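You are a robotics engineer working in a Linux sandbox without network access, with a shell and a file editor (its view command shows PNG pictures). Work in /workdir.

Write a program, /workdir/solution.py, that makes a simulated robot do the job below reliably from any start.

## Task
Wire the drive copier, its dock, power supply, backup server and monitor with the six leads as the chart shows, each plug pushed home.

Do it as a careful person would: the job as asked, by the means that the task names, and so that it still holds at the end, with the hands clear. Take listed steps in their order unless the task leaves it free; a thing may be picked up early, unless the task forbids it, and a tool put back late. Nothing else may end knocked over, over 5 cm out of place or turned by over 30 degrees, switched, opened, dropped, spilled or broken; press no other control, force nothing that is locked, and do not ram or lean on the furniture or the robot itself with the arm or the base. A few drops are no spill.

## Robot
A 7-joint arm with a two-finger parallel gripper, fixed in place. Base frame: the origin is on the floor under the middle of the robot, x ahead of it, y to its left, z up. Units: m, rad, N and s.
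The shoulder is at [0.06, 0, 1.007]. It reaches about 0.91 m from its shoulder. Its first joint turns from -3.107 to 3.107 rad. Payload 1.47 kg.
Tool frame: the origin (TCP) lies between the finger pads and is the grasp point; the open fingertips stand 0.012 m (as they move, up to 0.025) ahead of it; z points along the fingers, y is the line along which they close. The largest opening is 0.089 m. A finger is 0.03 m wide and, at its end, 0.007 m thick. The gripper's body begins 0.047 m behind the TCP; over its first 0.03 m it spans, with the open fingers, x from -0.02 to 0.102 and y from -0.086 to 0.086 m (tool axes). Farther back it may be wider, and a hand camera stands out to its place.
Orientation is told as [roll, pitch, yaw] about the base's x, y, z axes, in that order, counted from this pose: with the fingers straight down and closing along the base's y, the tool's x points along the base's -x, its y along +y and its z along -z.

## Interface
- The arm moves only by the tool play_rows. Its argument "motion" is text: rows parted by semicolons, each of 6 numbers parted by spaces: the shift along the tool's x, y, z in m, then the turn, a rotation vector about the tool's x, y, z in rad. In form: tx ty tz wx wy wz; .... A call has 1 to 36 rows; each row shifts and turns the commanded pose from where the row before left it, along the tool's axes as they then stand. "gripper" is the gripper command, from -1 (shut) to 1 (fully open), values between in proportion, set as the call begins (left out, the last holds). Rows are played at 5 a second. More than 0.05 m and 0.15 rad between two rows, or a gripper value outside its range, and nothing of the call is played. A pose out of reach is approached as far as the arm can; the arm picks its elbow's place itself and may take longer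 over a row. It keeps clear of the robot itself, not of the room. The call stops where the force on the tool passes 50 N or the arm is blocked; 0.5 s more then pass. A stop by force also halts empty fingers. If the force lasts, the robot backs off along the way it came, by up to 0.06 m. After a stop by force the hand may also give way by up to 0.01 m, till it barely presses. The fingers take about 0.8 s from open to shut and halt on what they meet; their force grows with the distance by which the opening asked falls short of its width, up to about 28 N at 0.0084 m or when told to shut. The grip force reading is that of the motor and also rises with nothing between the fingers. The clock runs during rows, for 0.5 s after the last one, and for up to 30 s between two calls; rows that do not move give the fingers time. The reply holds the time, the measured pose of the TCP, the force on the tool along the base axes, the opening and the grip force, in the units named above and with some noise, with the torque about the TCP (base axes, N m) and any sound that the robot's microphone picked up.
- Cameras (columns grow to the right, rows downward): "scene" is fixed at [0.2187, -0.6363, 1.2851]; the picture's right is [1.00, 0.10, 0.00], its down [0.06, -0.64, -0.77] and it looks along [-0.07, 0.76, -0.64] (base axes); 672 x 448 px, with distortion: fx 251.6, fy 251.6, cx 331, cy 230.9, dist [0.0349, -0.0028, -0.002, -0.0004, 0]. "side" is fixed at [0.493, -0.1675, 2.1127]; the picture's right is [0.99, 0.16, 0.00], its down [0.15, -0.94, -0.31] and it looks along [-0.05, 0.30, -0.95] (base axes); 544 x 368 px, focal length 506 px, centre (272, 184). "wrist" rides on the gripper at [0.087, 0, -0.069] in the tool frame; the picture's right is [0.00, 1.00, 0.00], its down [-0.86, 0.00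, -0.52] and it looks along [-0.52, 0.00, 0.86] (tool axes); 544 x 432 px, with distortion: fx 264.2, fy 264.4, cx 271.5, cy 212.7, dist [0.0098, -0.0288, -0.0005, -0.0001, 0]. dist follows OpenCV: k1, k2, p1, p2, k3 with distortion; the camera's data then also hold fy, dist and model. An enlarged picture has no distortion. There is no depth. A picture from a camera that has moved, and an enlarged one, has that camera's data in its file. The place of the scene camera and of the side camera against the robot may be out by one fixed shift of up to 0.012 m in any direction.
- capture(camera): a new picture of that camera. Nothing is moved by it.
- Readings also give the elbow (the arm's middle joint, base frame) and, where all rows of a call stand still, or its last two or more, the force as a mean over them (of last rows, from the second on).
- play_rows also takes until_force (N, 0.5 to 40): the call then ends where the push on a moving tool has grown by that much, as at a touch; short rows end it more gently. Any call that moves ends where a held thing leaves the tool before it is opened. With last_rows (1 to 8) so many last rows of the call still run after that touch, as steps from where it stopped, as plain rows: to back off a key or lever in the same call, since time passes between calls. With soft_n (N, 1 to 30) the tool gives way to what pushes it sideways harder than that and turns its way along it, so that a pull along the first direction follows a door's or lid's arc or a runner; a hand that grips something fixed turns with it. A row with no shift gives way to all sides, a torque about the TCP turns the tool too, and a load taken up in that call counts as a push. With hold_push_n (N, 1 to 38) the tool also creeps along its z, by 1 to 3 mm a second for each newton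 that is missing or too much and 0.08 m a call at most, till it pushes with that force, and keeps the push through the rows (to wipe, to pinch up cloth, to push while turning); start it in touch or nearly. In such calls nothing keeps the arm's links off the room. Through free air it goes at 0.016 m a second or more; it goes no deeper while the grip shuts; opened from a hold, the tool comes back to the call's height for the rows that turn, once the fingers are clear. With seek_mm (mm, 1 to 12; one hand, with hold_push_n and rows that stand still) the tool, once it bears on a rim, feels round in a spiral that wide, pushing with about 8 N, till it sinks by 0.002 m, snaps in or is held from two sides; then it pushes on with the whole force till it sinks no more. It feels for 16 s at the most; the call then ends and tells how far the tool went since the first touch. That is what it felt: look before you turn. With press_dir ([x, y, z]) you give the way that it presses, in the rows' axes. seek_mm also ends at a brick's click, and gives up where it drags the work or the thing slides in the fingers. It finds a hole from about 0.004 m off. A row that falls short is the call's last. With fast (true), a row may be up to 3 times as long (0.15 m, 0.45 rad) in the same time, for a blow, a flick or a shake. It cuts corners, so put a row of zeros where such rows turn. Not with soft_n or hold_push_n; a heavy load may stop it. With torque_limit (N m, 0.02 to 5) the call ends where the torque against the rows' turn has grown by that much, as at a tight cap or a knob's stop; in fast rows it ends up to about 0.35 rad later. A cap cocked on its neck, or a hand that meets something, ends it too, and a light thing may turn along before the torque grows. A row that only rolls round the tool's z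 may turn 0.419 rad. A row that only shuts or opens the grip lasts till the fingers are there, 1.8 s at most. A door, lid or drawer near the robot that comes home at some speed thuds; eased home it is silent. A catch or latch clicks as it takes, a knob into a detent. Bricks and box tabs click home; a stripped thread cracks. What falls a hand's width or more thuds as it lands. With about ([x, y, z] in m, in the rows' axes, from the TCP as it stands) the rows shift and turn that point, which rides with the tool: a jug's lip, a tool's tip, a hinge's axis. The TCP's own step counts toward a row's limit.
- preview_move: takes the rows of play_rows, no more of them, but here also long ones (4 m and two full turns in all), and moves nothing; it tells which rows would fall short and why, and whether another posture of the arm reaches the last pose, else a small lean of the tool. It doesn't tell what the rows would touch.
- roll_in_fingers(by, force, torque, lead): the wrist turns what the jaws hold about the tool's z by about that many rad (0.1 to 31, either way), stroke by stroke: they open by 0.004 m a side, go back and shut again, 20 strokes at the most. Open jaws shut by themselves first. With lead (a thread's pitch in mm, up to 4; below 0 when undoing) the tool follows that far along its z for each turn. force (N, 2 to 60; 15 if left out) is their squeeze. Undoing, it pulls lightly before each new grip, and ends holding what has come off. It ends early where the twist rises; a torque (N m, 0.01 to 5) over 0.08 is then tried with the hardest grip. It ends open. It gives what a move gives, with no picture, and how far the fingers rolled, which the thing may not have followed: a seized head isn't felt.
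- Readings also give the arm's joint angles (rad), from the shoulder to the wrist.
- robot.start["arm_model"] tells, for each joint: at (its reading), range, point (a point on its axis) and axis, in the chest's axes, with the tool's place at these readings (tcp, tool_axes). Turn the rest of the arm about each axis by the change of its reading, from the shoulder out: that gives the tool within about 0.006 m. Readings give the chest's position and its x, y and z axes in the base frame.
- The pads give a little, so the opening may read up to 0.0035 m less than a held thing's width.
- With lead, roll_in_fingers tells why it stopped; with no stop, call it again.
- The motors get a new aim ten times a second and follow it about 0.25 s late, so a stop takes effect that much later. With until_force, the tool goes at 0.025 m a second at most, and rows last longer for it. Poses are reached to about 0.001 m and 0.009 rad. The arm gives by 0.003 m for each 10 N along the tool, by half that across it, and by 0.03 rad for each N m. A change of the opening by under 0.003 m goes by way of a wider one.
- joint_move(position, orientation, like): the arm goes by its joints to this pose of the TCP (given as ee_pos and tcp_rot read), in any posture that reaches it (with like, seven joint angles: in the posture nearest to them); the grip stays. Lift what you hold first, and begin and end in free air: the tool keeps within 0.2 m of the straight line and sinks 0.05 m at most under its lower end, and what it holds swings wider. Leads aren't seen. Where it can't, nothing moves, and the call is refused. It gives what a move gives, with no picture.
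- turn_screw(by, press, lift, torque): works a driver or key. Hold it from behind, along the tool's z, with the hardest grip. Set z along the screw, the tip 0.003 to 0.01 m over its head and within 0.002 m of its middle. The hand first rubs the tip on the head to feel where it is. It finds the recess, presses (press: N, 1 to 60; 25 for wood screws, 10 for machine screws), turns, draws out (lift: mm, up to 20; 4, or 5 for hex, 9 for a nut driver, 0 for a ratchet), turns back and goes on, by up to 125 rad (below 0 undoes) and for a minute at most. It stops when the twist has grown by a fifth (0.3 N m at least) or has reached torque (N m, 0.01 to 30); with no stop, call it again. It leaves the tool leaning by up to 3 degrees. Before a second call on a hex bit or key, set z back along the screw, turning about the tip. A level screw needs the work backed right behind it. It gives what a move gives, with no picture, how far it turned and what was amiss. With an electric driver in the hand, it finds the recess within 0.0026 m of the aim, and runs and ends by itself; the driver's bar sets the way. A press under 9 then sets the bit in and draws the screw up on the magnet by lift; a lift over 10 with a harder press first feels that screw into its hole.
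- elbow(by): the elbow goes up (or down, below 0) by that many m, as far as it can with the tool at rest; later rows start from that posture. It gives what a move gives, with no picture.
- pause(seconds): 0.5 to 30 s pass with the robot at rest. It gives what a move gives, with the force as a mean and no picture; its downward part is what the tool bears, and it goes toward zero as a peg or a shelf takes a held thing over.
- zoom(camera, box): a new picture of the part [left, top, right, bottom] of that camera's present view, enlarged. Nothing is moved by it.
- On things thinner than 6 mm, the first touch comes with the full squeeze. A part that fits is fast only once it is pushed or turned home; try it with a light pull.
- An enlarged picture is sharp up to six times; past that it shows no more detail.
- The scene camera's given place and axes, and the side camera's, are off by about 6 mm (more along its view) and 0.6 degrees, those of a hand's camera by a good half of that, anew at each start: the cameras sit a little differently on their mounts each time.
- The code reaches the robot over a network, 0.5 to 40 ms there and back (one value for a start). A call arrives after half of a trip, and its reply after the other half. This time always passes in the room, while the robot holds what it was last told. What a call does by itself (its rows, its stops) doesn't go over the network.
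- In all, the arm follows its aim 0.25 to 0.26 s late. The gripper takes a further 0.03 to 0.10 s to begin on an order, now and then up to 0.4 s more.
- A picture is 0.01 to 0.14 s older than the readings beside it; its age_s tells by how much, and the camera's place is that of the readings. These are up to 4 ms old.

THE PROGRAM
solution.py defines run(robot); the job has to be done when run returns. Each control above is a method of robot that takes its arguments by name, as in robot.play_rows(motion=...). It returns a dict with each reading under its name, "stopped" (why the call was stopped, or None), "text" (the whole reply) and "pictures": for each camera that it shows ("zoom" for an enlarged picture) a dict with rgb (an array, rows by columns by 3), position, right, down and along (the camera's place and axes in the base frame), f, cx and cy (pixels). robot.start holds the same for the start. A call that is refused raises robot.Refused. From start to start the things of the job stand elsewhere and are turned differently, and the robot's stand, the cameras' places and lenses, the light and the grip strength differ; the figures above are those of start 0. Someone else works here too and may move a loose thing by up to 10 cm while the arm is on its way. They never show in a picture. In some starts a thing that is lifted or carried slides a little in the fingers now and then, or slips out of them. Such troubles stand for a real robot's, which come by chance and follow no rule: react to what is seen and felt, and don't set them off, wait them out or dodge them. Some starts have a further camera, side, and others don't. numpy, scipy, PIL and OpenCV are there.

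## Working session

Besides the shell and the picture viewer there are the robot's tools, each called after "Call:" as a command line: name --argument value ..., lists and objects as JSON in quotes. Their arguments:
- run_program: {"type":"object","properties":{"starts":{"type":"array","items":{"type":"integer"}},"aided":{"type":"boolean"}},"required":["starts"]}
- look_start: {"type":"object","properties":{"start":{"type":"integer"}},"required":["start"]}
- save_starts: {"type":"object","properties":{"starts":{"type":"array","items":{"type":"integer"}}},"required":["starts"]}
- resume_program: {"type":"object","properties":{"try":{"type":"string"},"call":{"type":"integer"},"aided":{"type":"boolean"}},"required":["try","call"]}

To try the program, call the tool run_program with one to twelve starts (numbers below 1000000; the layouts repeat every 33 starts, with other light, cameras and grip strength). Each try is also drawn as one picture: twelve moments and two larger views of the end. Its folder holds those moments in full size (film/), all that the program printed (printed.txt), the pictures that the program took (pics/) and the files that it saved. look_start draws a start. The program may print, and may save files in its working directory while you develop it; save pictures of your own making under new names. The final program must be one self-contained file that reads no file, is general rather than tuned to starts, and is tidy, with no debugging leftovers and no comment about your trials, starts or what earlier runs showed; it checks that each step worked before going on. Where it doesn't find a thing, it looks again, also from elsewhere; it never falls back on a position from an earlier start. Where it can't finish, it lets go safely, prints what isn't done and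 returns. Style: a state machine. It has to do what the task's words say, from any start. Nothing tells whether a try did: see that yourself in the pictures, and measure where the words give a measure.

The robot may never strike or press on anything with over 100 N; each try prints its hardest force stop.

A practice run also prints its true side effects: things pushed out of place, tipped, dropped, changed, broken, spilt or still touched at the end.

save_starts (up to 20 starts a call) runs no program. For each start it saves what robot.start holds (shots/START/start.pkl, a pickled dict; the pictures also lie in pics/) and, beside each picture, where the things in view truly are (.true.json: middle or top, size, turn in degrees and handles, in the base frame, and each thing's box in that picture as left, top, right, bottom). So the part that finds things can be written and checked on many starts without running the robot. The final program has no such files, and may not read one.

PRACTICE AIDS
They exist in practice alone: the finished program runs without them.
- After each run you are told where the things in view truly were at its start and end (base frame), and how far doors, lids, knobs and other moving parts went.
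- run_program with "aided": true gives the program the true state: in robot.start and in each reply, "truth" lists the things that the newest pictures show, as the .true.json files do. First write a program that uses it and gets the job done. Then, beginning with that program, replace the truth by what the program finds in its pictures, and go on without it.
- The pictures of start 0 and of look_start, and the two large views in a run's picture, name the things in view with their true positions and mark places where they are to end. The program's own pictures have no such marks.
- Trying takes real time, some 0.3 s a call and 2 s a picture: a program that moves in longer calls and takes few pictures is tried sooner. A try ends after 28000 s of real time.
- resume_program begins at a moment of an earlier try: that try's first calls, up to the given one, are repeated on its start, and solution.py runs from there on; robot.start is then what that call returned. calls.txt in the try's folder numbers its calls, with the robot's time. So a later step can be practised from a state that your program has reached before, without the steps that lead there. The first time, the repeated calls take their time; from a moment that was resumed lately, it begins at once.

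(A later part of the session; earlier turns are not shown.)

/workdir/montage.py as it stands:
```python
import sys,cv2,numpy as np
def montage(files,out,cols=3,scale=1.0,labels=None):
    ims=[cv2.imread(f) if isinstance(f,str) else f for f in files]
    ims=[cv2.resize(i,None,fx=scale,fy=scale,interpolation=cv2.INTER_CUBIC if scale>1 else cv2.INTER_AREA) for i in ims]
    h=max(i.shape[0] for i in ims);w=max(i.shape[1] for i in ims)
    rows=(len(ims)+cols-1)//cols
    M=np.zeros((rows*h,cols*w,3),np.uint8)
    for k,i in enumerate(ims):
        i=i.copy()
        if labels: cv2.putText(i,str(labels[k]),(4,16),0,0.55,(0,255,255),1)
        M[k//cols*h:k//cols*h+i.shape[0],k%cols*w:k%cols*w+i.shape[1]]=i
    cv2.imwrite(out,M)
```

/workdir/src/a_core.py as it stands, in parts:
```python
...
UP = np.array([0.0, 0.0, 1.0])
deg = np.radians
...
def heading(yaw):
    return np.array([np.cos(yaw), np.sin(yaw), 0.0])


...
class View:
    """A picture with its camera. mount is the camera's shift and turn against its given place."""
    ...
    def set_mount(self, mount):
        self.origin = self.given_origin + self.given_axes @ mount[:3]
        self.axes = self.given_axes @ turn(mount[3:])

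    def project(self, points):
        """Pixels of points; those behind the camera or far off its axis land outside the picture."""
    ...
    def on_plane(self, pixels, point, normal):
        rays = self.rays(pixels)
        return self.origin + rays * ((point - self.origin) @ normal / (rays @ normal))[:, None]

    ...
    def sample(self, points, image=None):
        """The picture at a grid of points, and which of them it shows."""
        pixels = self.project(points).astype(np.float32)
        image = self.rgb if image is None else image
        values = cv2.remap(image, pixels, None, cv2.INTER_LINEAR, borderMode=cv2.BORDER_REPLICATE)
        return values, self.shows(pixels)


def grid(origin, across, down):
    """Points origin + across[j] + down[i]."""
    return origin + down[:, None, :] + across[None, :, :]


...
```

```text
monitor t 27.0 err mm [-3.6  0.7 -1.8] [-0.003  0.003  0.002] None F [-0.2, -0.1, -0.4] T [-0.03, 0.02, 0.01] w 0.035 0.1 q [-2.27  1.66  1.35  1.56 -0.44  0.61 -1.41] ['mean force: [0.06, -0.36, -0.07]']
monitor t 29.2 err mm [ 1.4 -1.1  1.8] [-0.001 -0.004 -0.001] None F [1.0, 0.0, -0.3] T [-0.01, 0.0, -0.02] w 0.035 0.0 q [-1.83  0.68  0.76  2.23 -0.1  -0.33 -0.56] ['mean force: [-0.68, -0.18, -0.22]']

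start 27: the program ran to its end; ended at 26 s after 23 calls; force stops 0; side effects: none; picture: runs/006_start27/film.png
truly, at the start (base frame, m): red lead middle [0.336, 0.487, 0.742]; red plug middle [0.209, 0.588, 0.745], turned 43.0 degrees; red plug middle [0.247, 0.623, 0.745], turned 42.0 degrees; green lead middle [0.191, 0.545, 0.742]; green plug middle [0.057, 0.635, 0.745], turned 47.0 degrees; green plug middle [0.092, 0.673, 0.745], turned 47.0 degrees; white lead middle [0.54, 0.361, 0.743]; white plug middle [0.44, 0.383, 0.746], turned 65.0 degrees; white plug middle [0.462, 0.429, 0.746], turned 62.0 degrees; black lead middle [0.425, 0.23, 0.743]; black plug middle [0.347, 0.297, 0.746], turned 34.0 degrees; black plug middle [0.39, 0.326, 0.746], turned 34.0 degrees; yellow lead middle [0.676, 0.155, 0.744]; yellow plug middle [0.594, 0.241, 0.746], turned 33.0 degrees; yellow plug middle [0.637, 0.269, 0.746], turned 30.0 degrees; purple lead middle [0.626, 0.114, 0.744]
truly, at the end (base frame, m): red lead middle [0.336, 0.487, 0.742]; red plug middle [0.209, 0.588, 0.745], turned 43.0 degrees; red plug middle [0.247, 0.623, 0.745], turned 42.0 degrees; green lead middle [0.191, 0.545, 0.742]; green plug middle [0.057, 0.635, 0.745], turned 47.0 degrees; green plug middle [0.092, 0.673, 0.745], turned 47.0 degrees; white lead middle [0.54, 0.361, 0.743]; white plug middle [0.44, 0.383, 0.746], turned 65.0 degrees; white plug middle [0.462, 0.429, 0.746], turned 62.0 degrees; black lead middle [0.425, 0.23, 0.743]; black plug middle [0.347, 0.297, 0.746], turned 34.0 degrees; black plug middle [0.39, 0.326, 0.746], turned 34.0 degrees; yellow lead middle [0.676, 0.155, 0.744]; yellow plug middle [0.594, 0.241, 0.746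], turned 33.0 degrees; yellow plug middle [0.637, 0.269, 0.746], turned 30.0 degrees; purple lead middle [0.626, 0.114, 0.744]
 0.4807 0.79  ] [ 0.085   0.0001 -0.0678]
jump t 2.4 err mm [-0.  -0.1  0.4] [0.003 0.    0.003] None F [0.6, -0.2, -0.4] T [-0.01, 0.01, 0.02] w 0.0889 0.2 q [ 0.75 -0.37  0.    2.52  0.01  0.38 -0.01] []
like [ 0.7494 -0.3688  0.      2.5262 -0.0002  0.3734  0.0004]
go t 3.4 err mm [0.3 0.5 0.4] [-0.004  0.    -0.001] None F [0.2, -0.9, 0.3] T [0.0, -0.01, 0.0] w 0.0351 0.0 q [ 0.74 -0.37  0.01  2.52 -0.    0.37  0.  ] []
box [0.5319 0.4333 0.735  0.7954] 19.672901609309967
dock t 6.1 err mm [ 0.1  1.  -2.6] [ 0.     0.002 -0.   ] None F [-0.3, -1.0, -0.4] T [0.01, 0.02, 0.02] w 0.0351 0.1 q [ 1.63  0.91 -0.49  2.28 -0.2  -1.22  0.4 ] ['mean force: [-0.14, 0.7, 0.04]']
dock t 8.8 err mm [-1.2 -3.2  1. ] [ 0.002 -0.004 -0.002] None F [-0.7, -0.3, -0.3] T [0.02, 0.0, -0.01] w 0.0351 0.1 q [ 1.83  0.74 -0.06  1.74  1.79 -0.68 -0.97] ['mean force: [-0.16, -0.65, -0.23]']
supply t 11.0 err mm [2.3 1.4 1. ] [ 0.002 -0.004 -0.003] None F [-0.4, 0.3, 0.1] T [0.0, -0.03, 0.0] w 0.0351 0.0 q [ 0.46  0.43  0.19  2.45 -0.91 -0.59  0.22] ['mean force: [-0.67, 0.01, -0.07]']
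supply t 13.2 err mm [-1.4 -1.7  0.3] [-0.001 -0.002 -0.   ] None F [0.1, 0.0, 0.2] T [0.02, 0.02, 0.0] w 0.0351 0.0 q [ 1.27  0.81  0.21  2.36  0.71 -1.3  -0.11] ['mean force: [0.0, 0.04, 0.11]']
copier t 15.3 err mm [-1.5 -2.1 -2. ] [-0.006  0.011  0.002] None F [0.7, -0.4, -0.4] T [-0.01, 0.01, 0.0] w 0.0351 0.0 q [ 0.61  0.83 -0.28  2.43 -0.67 -1.4   0.11] ['mean force: [-0.01, 0.15, -0.16]']
copier t 17.4 err mm [1.  4.5 0.7] [ 0.004 -0.006 -0.003] None F [-0.5, -0.2, -0.8] T [0.02, -0.03, 0.04] w 0.0351 0.1 q [ 1.38  0.4  -0.2   2.52  0.9  -0.62 -0.17] ['mean force: [0.27, -0.67, -0.33]']
server t 19.5 err mm [-2.1 -1.7  2.7] [-0.002 -0.002 -0.001] None F [-0.9, 0.2, -0.4] T [0.02, -0.04, 0.02] w 0.0351 0.1 q [ 0.12  0.53 -0.18  2.21 -1.29 -0.72  0.58] ['mean force: [-0.19, -0.45, -0.25]']
server t 21.6 err mm [ 0.7  0.4 -0.1] [-0.003  0.001  0.002] None F [-0.1, 0.8, 0.5] T [-0.03, 0.01, -0.04] w 0.0351 0.0 q [ 0.77  0.79 -0.06  2.39  0.49 -1.21  0.06] ['mean force: [0.29, -0.43, 0.62]']
monitor t 23.8 err mm [ 2.7  1.  -1.3] [ 0.001 -0.003 -0.   ] None F [0.2, -0.3, -0.2] T [-0.03, 0.03, -0.01] w 0.0351 0.1 q [-0.01  1.13 -0.35  1.51 -1.17 -1.22  0.65] ['mean force: [0.13, -0.16, -0.2]']
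monitor t 25.9 err mm [-3.7 -1.   0.6] [-0.001  0.002  0.001] None F [-0.2, -0.4, -0.1] T [0.01, 0.0, 0.02] w 0.0351 0.1 q [ 0.65  0.54 -0.49  2.33 -0.31 -0.54  0.45] ['mean force: [-0.04, -0.29, -0.11]']

start 30: the program ran to its end; ended at 25 s after 23 calls; force stops 0; side effects: none; picture: runs/006_start30/film.png
truly, at the start (base frame, m): red lead middle [0.352, 0.409, 0.742]; red plug middle [0.239, 0.514, 0.745], turned 51.0 degrees; red plug middle [0.272, 0.555, 0.745], turned 52.0 degrees; green lead middle [0.26, 0.315, 0.742]; green plug middle [0.148, 0.432, 0.745], turned 34.0 degrees; green plug middle [0.191, 0.461, 0.745], turned 34.0 degrees; white lead middle [0.641, 0.105, 0.743]; white plug middle [0.59, 0.158, 0.746], turned 30.0 degrees; white plug middle [0.635, 0.184, 0.746], turned 30.0 degrees; black lead middle [0.523, 0.027, 0.743]; black plug middle [0.442, 0.09, 0.746], turned 37.0 degrees; black plug middle [0.484, 0.121, 0.746], turned 37.0 degrees; yellow lead middle [0.755, -0.015, 0.743]; yellow plug middle [0.655, 0.05, 0.747], turned 44.0 degrees; yellow plug middle [0.692, 0.086, 0.746], turned 44.0 degrees; purple lead middle [0.697, -0.139, 0.743]
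truly, at the end (base frame, m): red lead middle [0.352, 0.409, 0.742]; red plug middle [0.239, 0.514, 0.745], turned 51.0 degrees; red plug middle [0.272, 0.555, 0.745], turned 52.0 degrees; green lead middle [0.26, 0.315, 0.742]; green plug middle [0.148, 0.432, 0.745], turned 34.0 degrees; green plug middle [0.191, 0.461, 0.745], turned 34.0 degrees; white lead middle [0.641, 0.105, 0.743]; white plug middle [0.59, 0.158, 0.746], turned 30.0 degrees; white plug middle [0.635, 0.184, 0.746], turned 30.0 degrees; black lead middle [0.523, 0.027, 0.743]; black plug middle [0.442, 0.09, 0.746], turned 37.0 degrees; black plug middle [0.484, 0.121, 0.746], turned 37.0 degrees; yellow lead middle [0.755, -0.015, 0.743]; yellow plug middle [0.655, 0.05, 0.747], turned 44.0 degrees; yellow plug middle [0.692, 0.086, 0.746], turned 44.0 degrees; purple lead middle [0.697, -0.139, 0.743]
 0.4523 -0.4578 -0.0001  2.602  -0.0007  0.3865  0.0012]
go t 4.3 err mm [-0.1 -0.3  0.2] [-0.008  0.003  0.001] None F [0.1, -0.4, -1.2] T [0.01, -0.05, 0.01] w 0.036 0.1 q [ 0.43 -0.46  0.03  2.61  0.    0.38  0.  ] []
box [0.6402 0.2592 0.7388 0.7352] 72.32901505184842
dock t 7.0 err mm [0.6 0.4 1.2] [ 0.001 -0.003  0.004] None F [0.4, -0.2, -0.2] T [-0.01, 0.02, 0.01] w 0.036 0.1 q [ 2.87 -1.1  -2.25  2.62 -0.43 -0.91 -0.92] ['mean force: [-0.49, 0.48, -0.37]']
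dock t 8.4 err mm [ 36.4 -18.1 -10.6] [ 0.247  0.155 -0.152] None F [-0.2, 0.5, -0.2] T [0.03, -0.01, -0.01] w 0.036 0.1 q [ 3.06 -1.73 -1.7   2.55  0.38 -1.52 -1.63] ['out of reach, approached as far as the arm can: row 4 (row 4: joint 1 at its end (1 is at the shoulder); short by 0.01 m and 0.087 rad)']
supply t 10.4 err mm [-1.4  2.9  1.8] [-0.005 -0.004  0.004] None F [-0.5, 0.2, 1.1] T [0.0, -0.01, 0.02] w 0.036 0.0 q [ 2.35 -1.38 -1.53  2.61  0.99 -0.88 -2.09] ['mean force: [-0.47, -0.02, -0.47]']
supply t 12.1 err mm [ 12.7 -18.    5.4] [ 0.137 -0.087 -0.08 ] None F [0.1, -0.2, -0.3] T [0.02, -0.01, -0.02] w 0.036 0.0 q [ 3.05 -1.33 -2.03  2.59  0.3  -1.65 -1.04] ['out of reach, approached as far as the arm can: row 5 (row 5: joint 1, 6 at its end (1 is at the shoulder); short by 0.008 m and 0.052 rad)']
copier t 14.2 err mm [-2.5  0.3 -2.7] [-0.008  0.003 -0.004] None F [0.5, -0.5, 0.8] T [0.0, -0.01, 0.02] w 0.036 0.1 q [ 2.14 -1.17 -2.22  2.58 -0.53 -0.73 -0.98] ['mean force: [0.19, 0.3, 0.03]']
copier t 16.4 err mm [ 1.5 -3.3  2.3] [ 0.003 -0.004  0.001] None F [-0.6, 0.1, 0.8] T [0.02, 0.02, 0.01] w 0.036 0.0 q [ 2.88 -0.85 -1.97  2.48  0.94 -1.21 -0.84] ['mean force: [-0.24, -0.72, 0.2]']
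server t 18.7 err mm [ 0.8  3.6 -0.9] [ 0.001  0.    -0.001] None F [-0.6, -0.8, -0.2] T [0.03, -0.02, 0.02] w 0.036 0.0 q [ 2.05 -0.87 -2.08  2.09  0.2   0.13 -1.37] ['mean force: [0.39, -0.16, -0.24]']
server t 20.9 err mm [ 0.9 -2.9  0.5] [-0.    -0.004  0.003] None F [1.2, -0.2, 0.4] T [-0.01, -0.01, 0.0] w 0.036 0.0 q [ 2.31 -1.42 -1.99  2.3   0.1  -1.2  -1.26] ['mean force: [-0.24, 0.01, 0.17]']
monitor t 23.1 err mm [-1.7  0.7 -0.9] [-0.     0.    -0.006] None F [-0.6, 0.8, 0.9] T [0.01, -0.02, 0.0] w 0.036 0.0 q [ 2.01 -1.59 -1.86  1.45 -0.26  0.46 -1.46] ['mean force: [0.23, -0.3, 0.2]']
monitor t 25.2 err mm [ 0.8 -1.7  1.5] [-0.     0.003  0.   ] None F [0.5, 0.4, -0.1] T [0.02, -0.02, -0.01] w 0.036 0.1 q [ 2.56 -0.73 -2.52  2.01  0.28 -0.32 -0.72] ['mean force: [-0.16, -0.23, -0.33]']
```

```bash
cd /workdir; ls runs
```

```text
003_start0
004_start0
005_start0
006_start0
006_start1
006_start10
006_start15
006_start2
006_start25
006_start27
006_start3
006_start30
006_start4
```

```bash
cd /workdir; python3 -c "
from montage import *
import glob
ims=[];lab=[]
for s in [1,3,4,15,25,27,30]:
    F=sorted(glob.glob(f'runs/006_start{s}/pics/0*.png'))[3:]
    for k in [0,1,4,6,7,10]:
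        i=cv2.imread(F[k]);o=np.zeros((400,544,3),np.uint8);i=i[:400,:544];o[:i.shape[0],:i.shape[1]]=i;ims.append(o);lab.append(s)
montage(ims,'v/a.png',6,0.58,lab)
"
```

```text
(no output)
```

View /workdir/v/a.png

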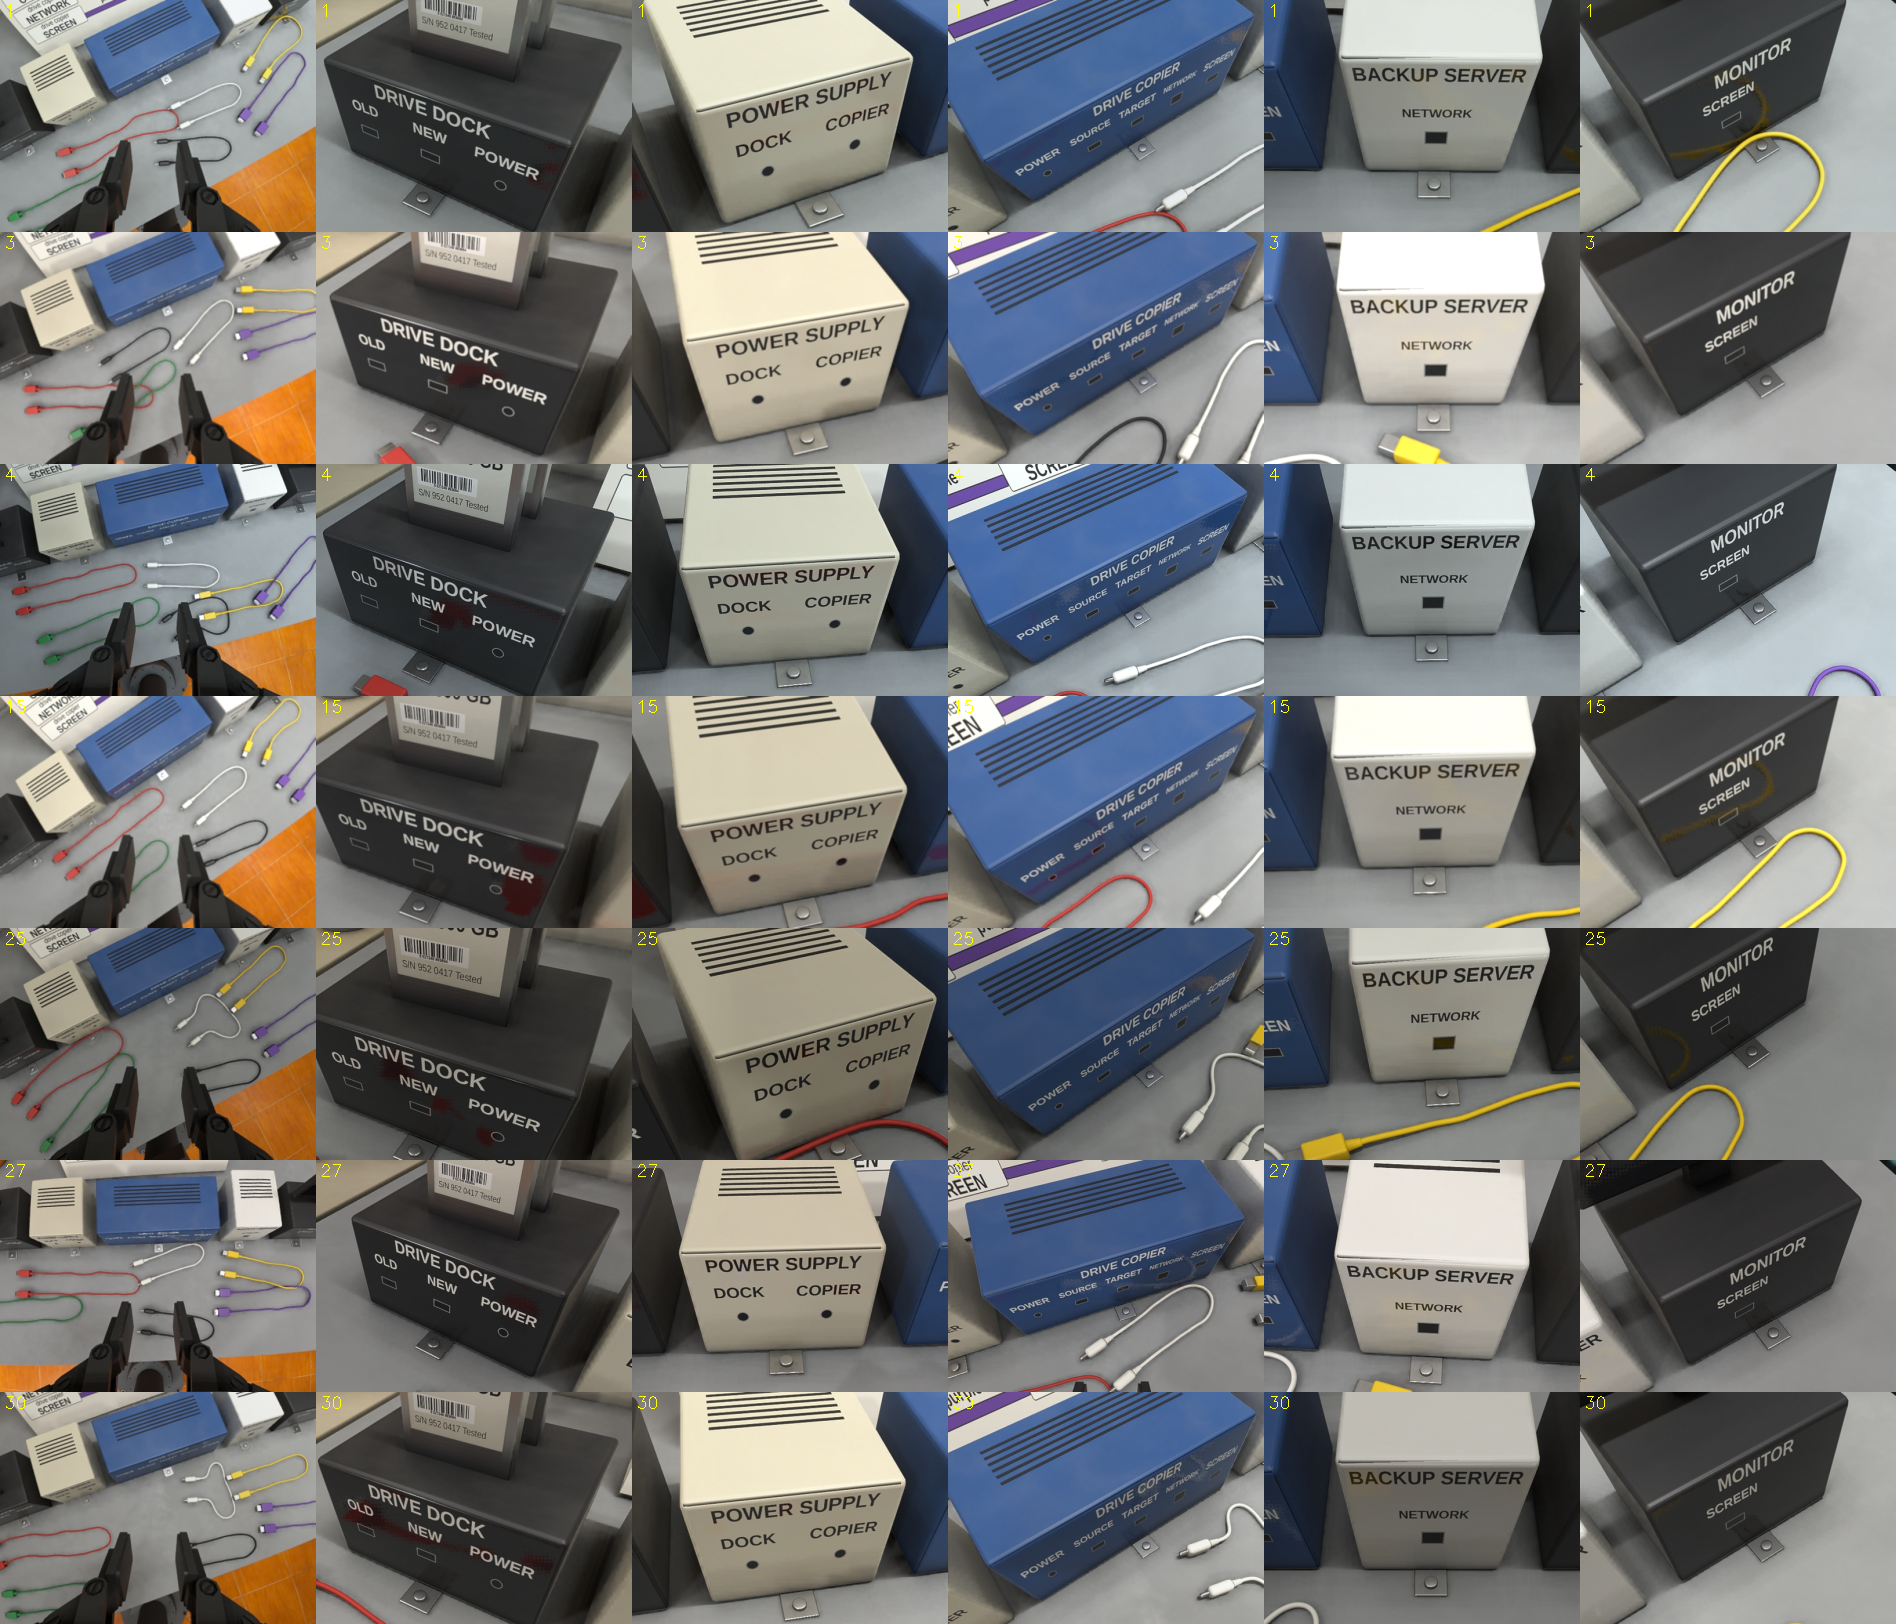

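```bash
cd /workdir; cat > src/b_bench.py <<'E'


# ---------------------------------------------------------------- the devices and their sockets

SOCKET_HEIGHT = 0.030
BOX_HEIGHT = 0.076
RIM = 0.0008
HOLES = {"usb": (0.0130, 0.0055), "barrel": (0.0060, 0.0060), "network": (0.0128, 0.0090), "video": (0.0150, 0.0055)}

# Left to right as seen from the front: usual place along the row from the copier's middle, width,
# depth, whether the front is dark, and the sockets with their kind and place from the front's middle.
DEVICES = {
    "dock": (-0.380, 0.155, 0.110, True,
             {"OLD": ("usb", -0.050), "NEW": ("usb", 0.0), "POWER": ("barrel", 0.050)}),
    "supply": (-0.210, 0.110, 0.110, False, {"DOCK": ("barrel", -0.027), "COPIER": ("barrel", 0.027)}),
    "copier": (0.0, 0.255, 0.110, True,
               {"POWER": ("barrel", -0.100), "SOURCE": ("usb", -0.050), "TARGET": ("usb", 0.0),
                "NETWORK": ("network", 0.050), "SCREEN": ("video", 0.100)}),
    "server": (0.205, 0.100, 0.110, False, {"NETWORK": ("network", 0.0)}),
    "monitor": (0.365, 0.150, 0.110, True, {"SCREEN": ("video", -0.020)}),
}


class Device:
    """A box on the bench. foot is the middle of its front's lower edge; yaw points into the front."""

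    def __init__(self, name, foot, yaw):
        self.name, self.foot, self.yaw = name, np.array(foot), yaw
        _, self.width, self.depth, self.dark, self.sockets = DEVICES[name]
        self.views = []

    @property
    def inward(self):
        return heading(self.yaw)

    @property
    def right(self):
        return heading(self.yaw - np.pi / 2)

    def socket(self, label):
        return self.foot + self.sockets[label][1] * self.right + SOCKET_HEIGHT * UP

    def patch(self, view, middle, half, pitch):
        """The front around a point as seen square on, in the colour that reflections spoil least."""
        across, down = (np.arange(-round(h / pitch), round(h / pitch) + 1)[:, None] * pitch for h in half)
        rgb, shown = view.sample(grid(middle, across * self.right, -down * UP))
        return rgb.min(2).astype(np.float32), shown


def hole_distance(kind, pitch, reach):
    """Over a small grid: the distance out from a hole's edge, and the nearest of its four sides."""
    half = np.array(HOLES[kind]) / 2
    x, y = np.meshgrid(*(np.arange(-round((h + reach) / pitch), round((h + reach) / pitch) + 1) * pitch for h in half))
    dx, dy = np.abs(x) - half[0], np.abs(y) - half[1]
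    out = np.hypot(x, y) - half[0] if kind == "barrel" else np.maximum(dx, dy)
    return out, np.where(dx > dy, x > 0, 2 + (y > 0))


def socket_score(image, kind, dark, pitch):
    """How much the weakest side of a socket's rim stands out, for each place in a picture of a front."""
    out, sides = hole_distance(kind, pitch, 0.003)
    image = np.log(image + 20)
    score = np.inf
    for side in range(4):
        def band(low, high):
            kernel = ((out >= low) & (out < high) & (sides == side)).astype(np.float32)
            return cv2.filter2D(image, -1, kernel / kernel.sum())
        rim = band(0, RIM + 0.0002)
        score = np.minimum(score, rim - band(-0.002, -0.0007))
        if dark:
            score = np.minimum(score, rim - band(RIM + 0.0007, RIM + 0.002))
    return score


def search_front(device, reach):
    """Moves the device to where its row of sockets shows best in its views; gives the score."""
    pitch, slack = 0.0004, np.ones((13, 13))
    foot, yaw, best = device.foot, device.yaw, (0.0, device.foot, device.yaw)
    for device.yaw in yaw + deg([0] if len(device.sockets) == 1 else [-5, -2.5, 0, 2.5, 5]):
        for depth in np.arange(-reach, reach + 0.001, 0.005):
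            middle = foot + depth * device.inward + SOCKET_HEIGHT * UP
            scores = []
            for view in device.views:
                image, shown = device.patch(view, middle, (device.width / 2 + reach, 0.016), pitch)
                maps = {kind: cv2.dilate(socket_score(image, kind, device.dark, pitch) * shown, slack)
                        for kind, _ in device.sockets.values()}
                scores += [np.roll(maps[kind], -round(place / pitch), 1) for kind, place in device.sockets.values()]
            total = cv2.GaussianBlur(np.min(scores, 0) + 0.3 * np.mean(scores, 0), (0, 0), 3)
            row, column = np.array(total.shape) // 2
            span = round(reach / pitch)
            _, score, _, (x, y) = cv2.minMaxLoc(total[row - 20:row + 21, column - span:column + span + 1])
            if score > best[0]:
                shift = (x - span) * device.right - (y - 20) * UP
                best = (score, foot + depth * device.inward + pitch * shift, device.yaw)
    score, device.foot, device.yaw = best
    return score


def best_match(image, template):
    """The template's offset from the image's middle in pixels, and how alike they are there."""
    match = cv2.matchTemplate(image, template, cv2.TM_CCOEFF_NORMED)
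    _, likeness, _, (x, y) = cv2.minMaxLoc(match)
    if not (0 < x < match.shape[1] - 1 and 0 < y < match.shape[0] - 1):
        return np.zeros(2), 0.0
    fine = [(a - c) / (2 * min(a - 2 * b + c, -1e-9)) for a, b, c in (match[y, x - 1:x + 2], match[y - 1:y + 2, x])]
    return np.array([x, y]) + fine - (np.array(match.shape[::-1]) - 1) / 2, likeness


def detail(image, sigma):
    return image - cv2.GaussianBlur(image, (0, 0), sigma)


def sight_socket(device, label, view, reach):
    """The pixel of a socket's middle, or None."""
    pitch, kind = 0.00015, device.sockets[label][0]
    out, _ = hole_distance(kind, pitch, 0.003)
    drawn = np.clip(out / pitch + 0.5, 0, 1) - device.dark * 0.9 * np.clip((out - RIM) / pitch + 0.5, 0, 1)
    template = detail(cv2.GaussianBlur(drawn.astype(np.float32), (0, 0), 2.5), 10)
    middle = device.socket(label)
    image, shown = device.patch(view, middle, np.array(HOLES[kind]) / 2 + 0.003 + reach, pitch)
    offset, likeness = best_match(detail(image, 10), template)
    if likeness < 0.5 or shown.mean() < 0.8:
        return None
    return view.project(middle + pitch * (offset[0] * device.right - offset[1] * UP))


def sight_lettering(device, first, second):
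    """Pairs of pixels at which two views show the same bit of the lettering on a front."""
    pitch, half, pairs = 0.00025, np.array([0.009, 0.007]), []
    for height in (0.048, 0.063):
        for place in np.arange(-device.width / 2 + 0.016, device.width / 2 - 0.015, 0.017):
            middle = device.foot + place * device.right + height * UP
            template, shown = device.patch(first, middle, half, pitch)
            image, also = device.patch(second, middle, half + 0.004, pitch)
            if not (shown.all() and also.all()) or np.diff(template, axis=1).std() < 2.5:
                continue
            offset, likeness = best_match(detail(image, 6), detail(template, 6))
            if likeness > 0.8:
                moved = middle + pitch * (offset[0] * device.right - offset[1] * UP)
                pairs.append((first.project(middle), second.project(moved)))
    return np.array(pairs).reshape(-1, 2, 2)


def adjust(devices, mount, reach):
    """Fits the devices' places, the bench's height and the camera's mount to all views of the fronts.

    Gives the mount and, for each device, the misses of its sockets in metres (infinite if unseen).
    """
    sights, ties = [], []
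    for device in devices:
        sights += [(device, label, view, sight_socket(device, label, view, reach))
                   for view in device.views for label in device.sockets]
        ties += [(device, a, b, sight_lettering(device, a, b)) for a, b in zip(device.views, device.views[1:])]
    yaws = np.array([device.yaw for device in devices])

    def miss(device, label, view, pixel):
        return view.on_plane(pixel, device.foot, device.inward)[0] - device.socket(label)

    def residuals(x):
        for device, (px, py, yaw) in zip(devices, x[7:].reshape(-1, 3)):
            device.foot, device.yaw = np.array([px, py, x[6]]), yaw
            for view in device.views:
                view.set_mount(x[:6])
        errors = [miss(*sight) / 0.0001 for sight in sights if sight[3] is not None]
        errors += [(a.on_plane(pairs[:, 0], device.foot, device.inward)
                    - b.on_plane(pairs[:, 1], device.foot, device.inward)).ravel() / 0.0002
                   for device, a, b, pairs in ties if len(pairs)]
        return np.concatenate(errors + [x[:3] / 0.004, x[3:6] / 0.008, (x[9::3] - yaws) / 0.1])

    start = np.r_[mount, np.median([d.foot[2] for d in devices]), np.ravel([[*d.foot[:2], d.yaw] for d in devices])]
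    x = least_squares(residuals, start, loss="soft_l1", x_scale=0.01, max_nfev=40).x
    residuals(x)
    misses = {device.name: [np.inf if s[3] is None else np.linalg.norm(miss(*s)) for s in sights if s[0] is device]
              for device in devices}
    return x[:6], misses
E
cat > t_bench.py <<'E'
import sys,pickle,re,time
exec(open('src/a_core.py').read()+open('src/b_bench.py').read())
from montage import montage
np.set_printoptions(suppress=True,linewidth=200,precision=4)
def load(run):
    L=pickle.load(open(f'runs/{run}/log.pkl','rb'))
    b=[float(x) for x in re.search(r'box \[(.*?)\]',open(f'runs/{run}/printed.txt').read()).group(1).split()]
    devs=[]
    for name in ['copier','supply','server','dock','monitor']:
        if devs: 
            c=devs[0];d=Device(name,c.foot+DEVICES[name][0]*c.right,c.yaw)
        else: d=Device(name,np.r_[b[:2],0.74],b[3])
        d.views=[View(p) for tag,p,_,_ in L if tag==name]
        sc=search_front(d,0.03);print(name,'%.2f'%sc,d.foot,np.degrees(d.yaw).round(1),end=' | ')
        devs.append(d)
        if name=='copier': adjust(devs,np.zeros(6),0.004); [v.set_mount(np.zeros(6)) for v in d.views]
    print()
    m=np.zeros(6)
    for reach in(0.005,0.003,0.002):
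        m,miss=adjust(devs,m,reach)
    print('mount',m*1e3,'z',devs[0].foot[2],{k:np.round(np.array(v)*1e3,2).tolist() for k,v in miss.items()})
    return devs,m,L
if __name__=='__main__':
    for run in sys.argv[1:]:
        t=time.time();devs,m,L=load(run);print(time.time()-t)
        ims=[]
        for d in devs:
            for v in d.views:
                ims.append(np.clip(d.patch(v,d.foot+0.04*UP,(0.135 if d.name=='copier' else 0.135,0.045),0.0003)[0]*1.3,0,255).astype(np.uint8)[...,None].repeat(3,2))
        montage(ims,'v/a.png',2)
E
python3 t_bench.py 006_start0 006_start27
```

```text
copier 0.01 [0.6074 0.3542 0.748 ] 44.5 | supply 0.39 [0.4549 0.5059 0.7507] 45.6 | server 0.47 [0.7503 0.2025 0.7547] 45.6 | dock 0.36 [0.3371 0.6212 0.7523] 45.6 | monitor 0.43 [0.8621 0.0931 0.7531] 45.6 | 
mount [-3.6576  1.9589  7.9098 -6.7711  1.8984 -1.265 ] z 0.743971181016167 {'copier': [0.31, 0.23, 0.21, 0.22, 0.14, 0.24, 0.2, 0.2, 0.05, 0.12], 'supply': [0.16, 0.13, 0.24, 0.19], 'server': [0.12, 0.15], 'dock': [0.08, 0.15, 0.12, 0.04, 0.17, 0.07], 'monitor': [0.06, 0.34]}
63.27769923210144
copier 0.14 [0.5328 0.4325 0.734 ] 45.6 | supply 0.28 [0.3766 0.5802 0.7379] 45.6 | server 0.47 [0.6754 0.2802 0.7423] 45.6 | dock 0.61 [0.2616 0.7    0.7347] 45.6 | monitor 0.46 [0.7912 0.1737 0.7351] 45.6 | 
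mount [ 4.8268 -0.0468 -9.1423  4.0838 -0.3495 -1.4888] z 0.7435313322920978 {'copier': [0.08, 0.1, 0.14, 0.11, 0.14, 0.06, 0.11, 0.16, 0.15, 0.14], 'supply': [0.35, 0.5, 0.11, 0.07], 'server': [0.24, 0.23], 'dock': [0.1, 0.09, 0.12, 0.11, 0.14, 0.05], 'monitor': [0.07, 0.13]}
60.543726205825806
```

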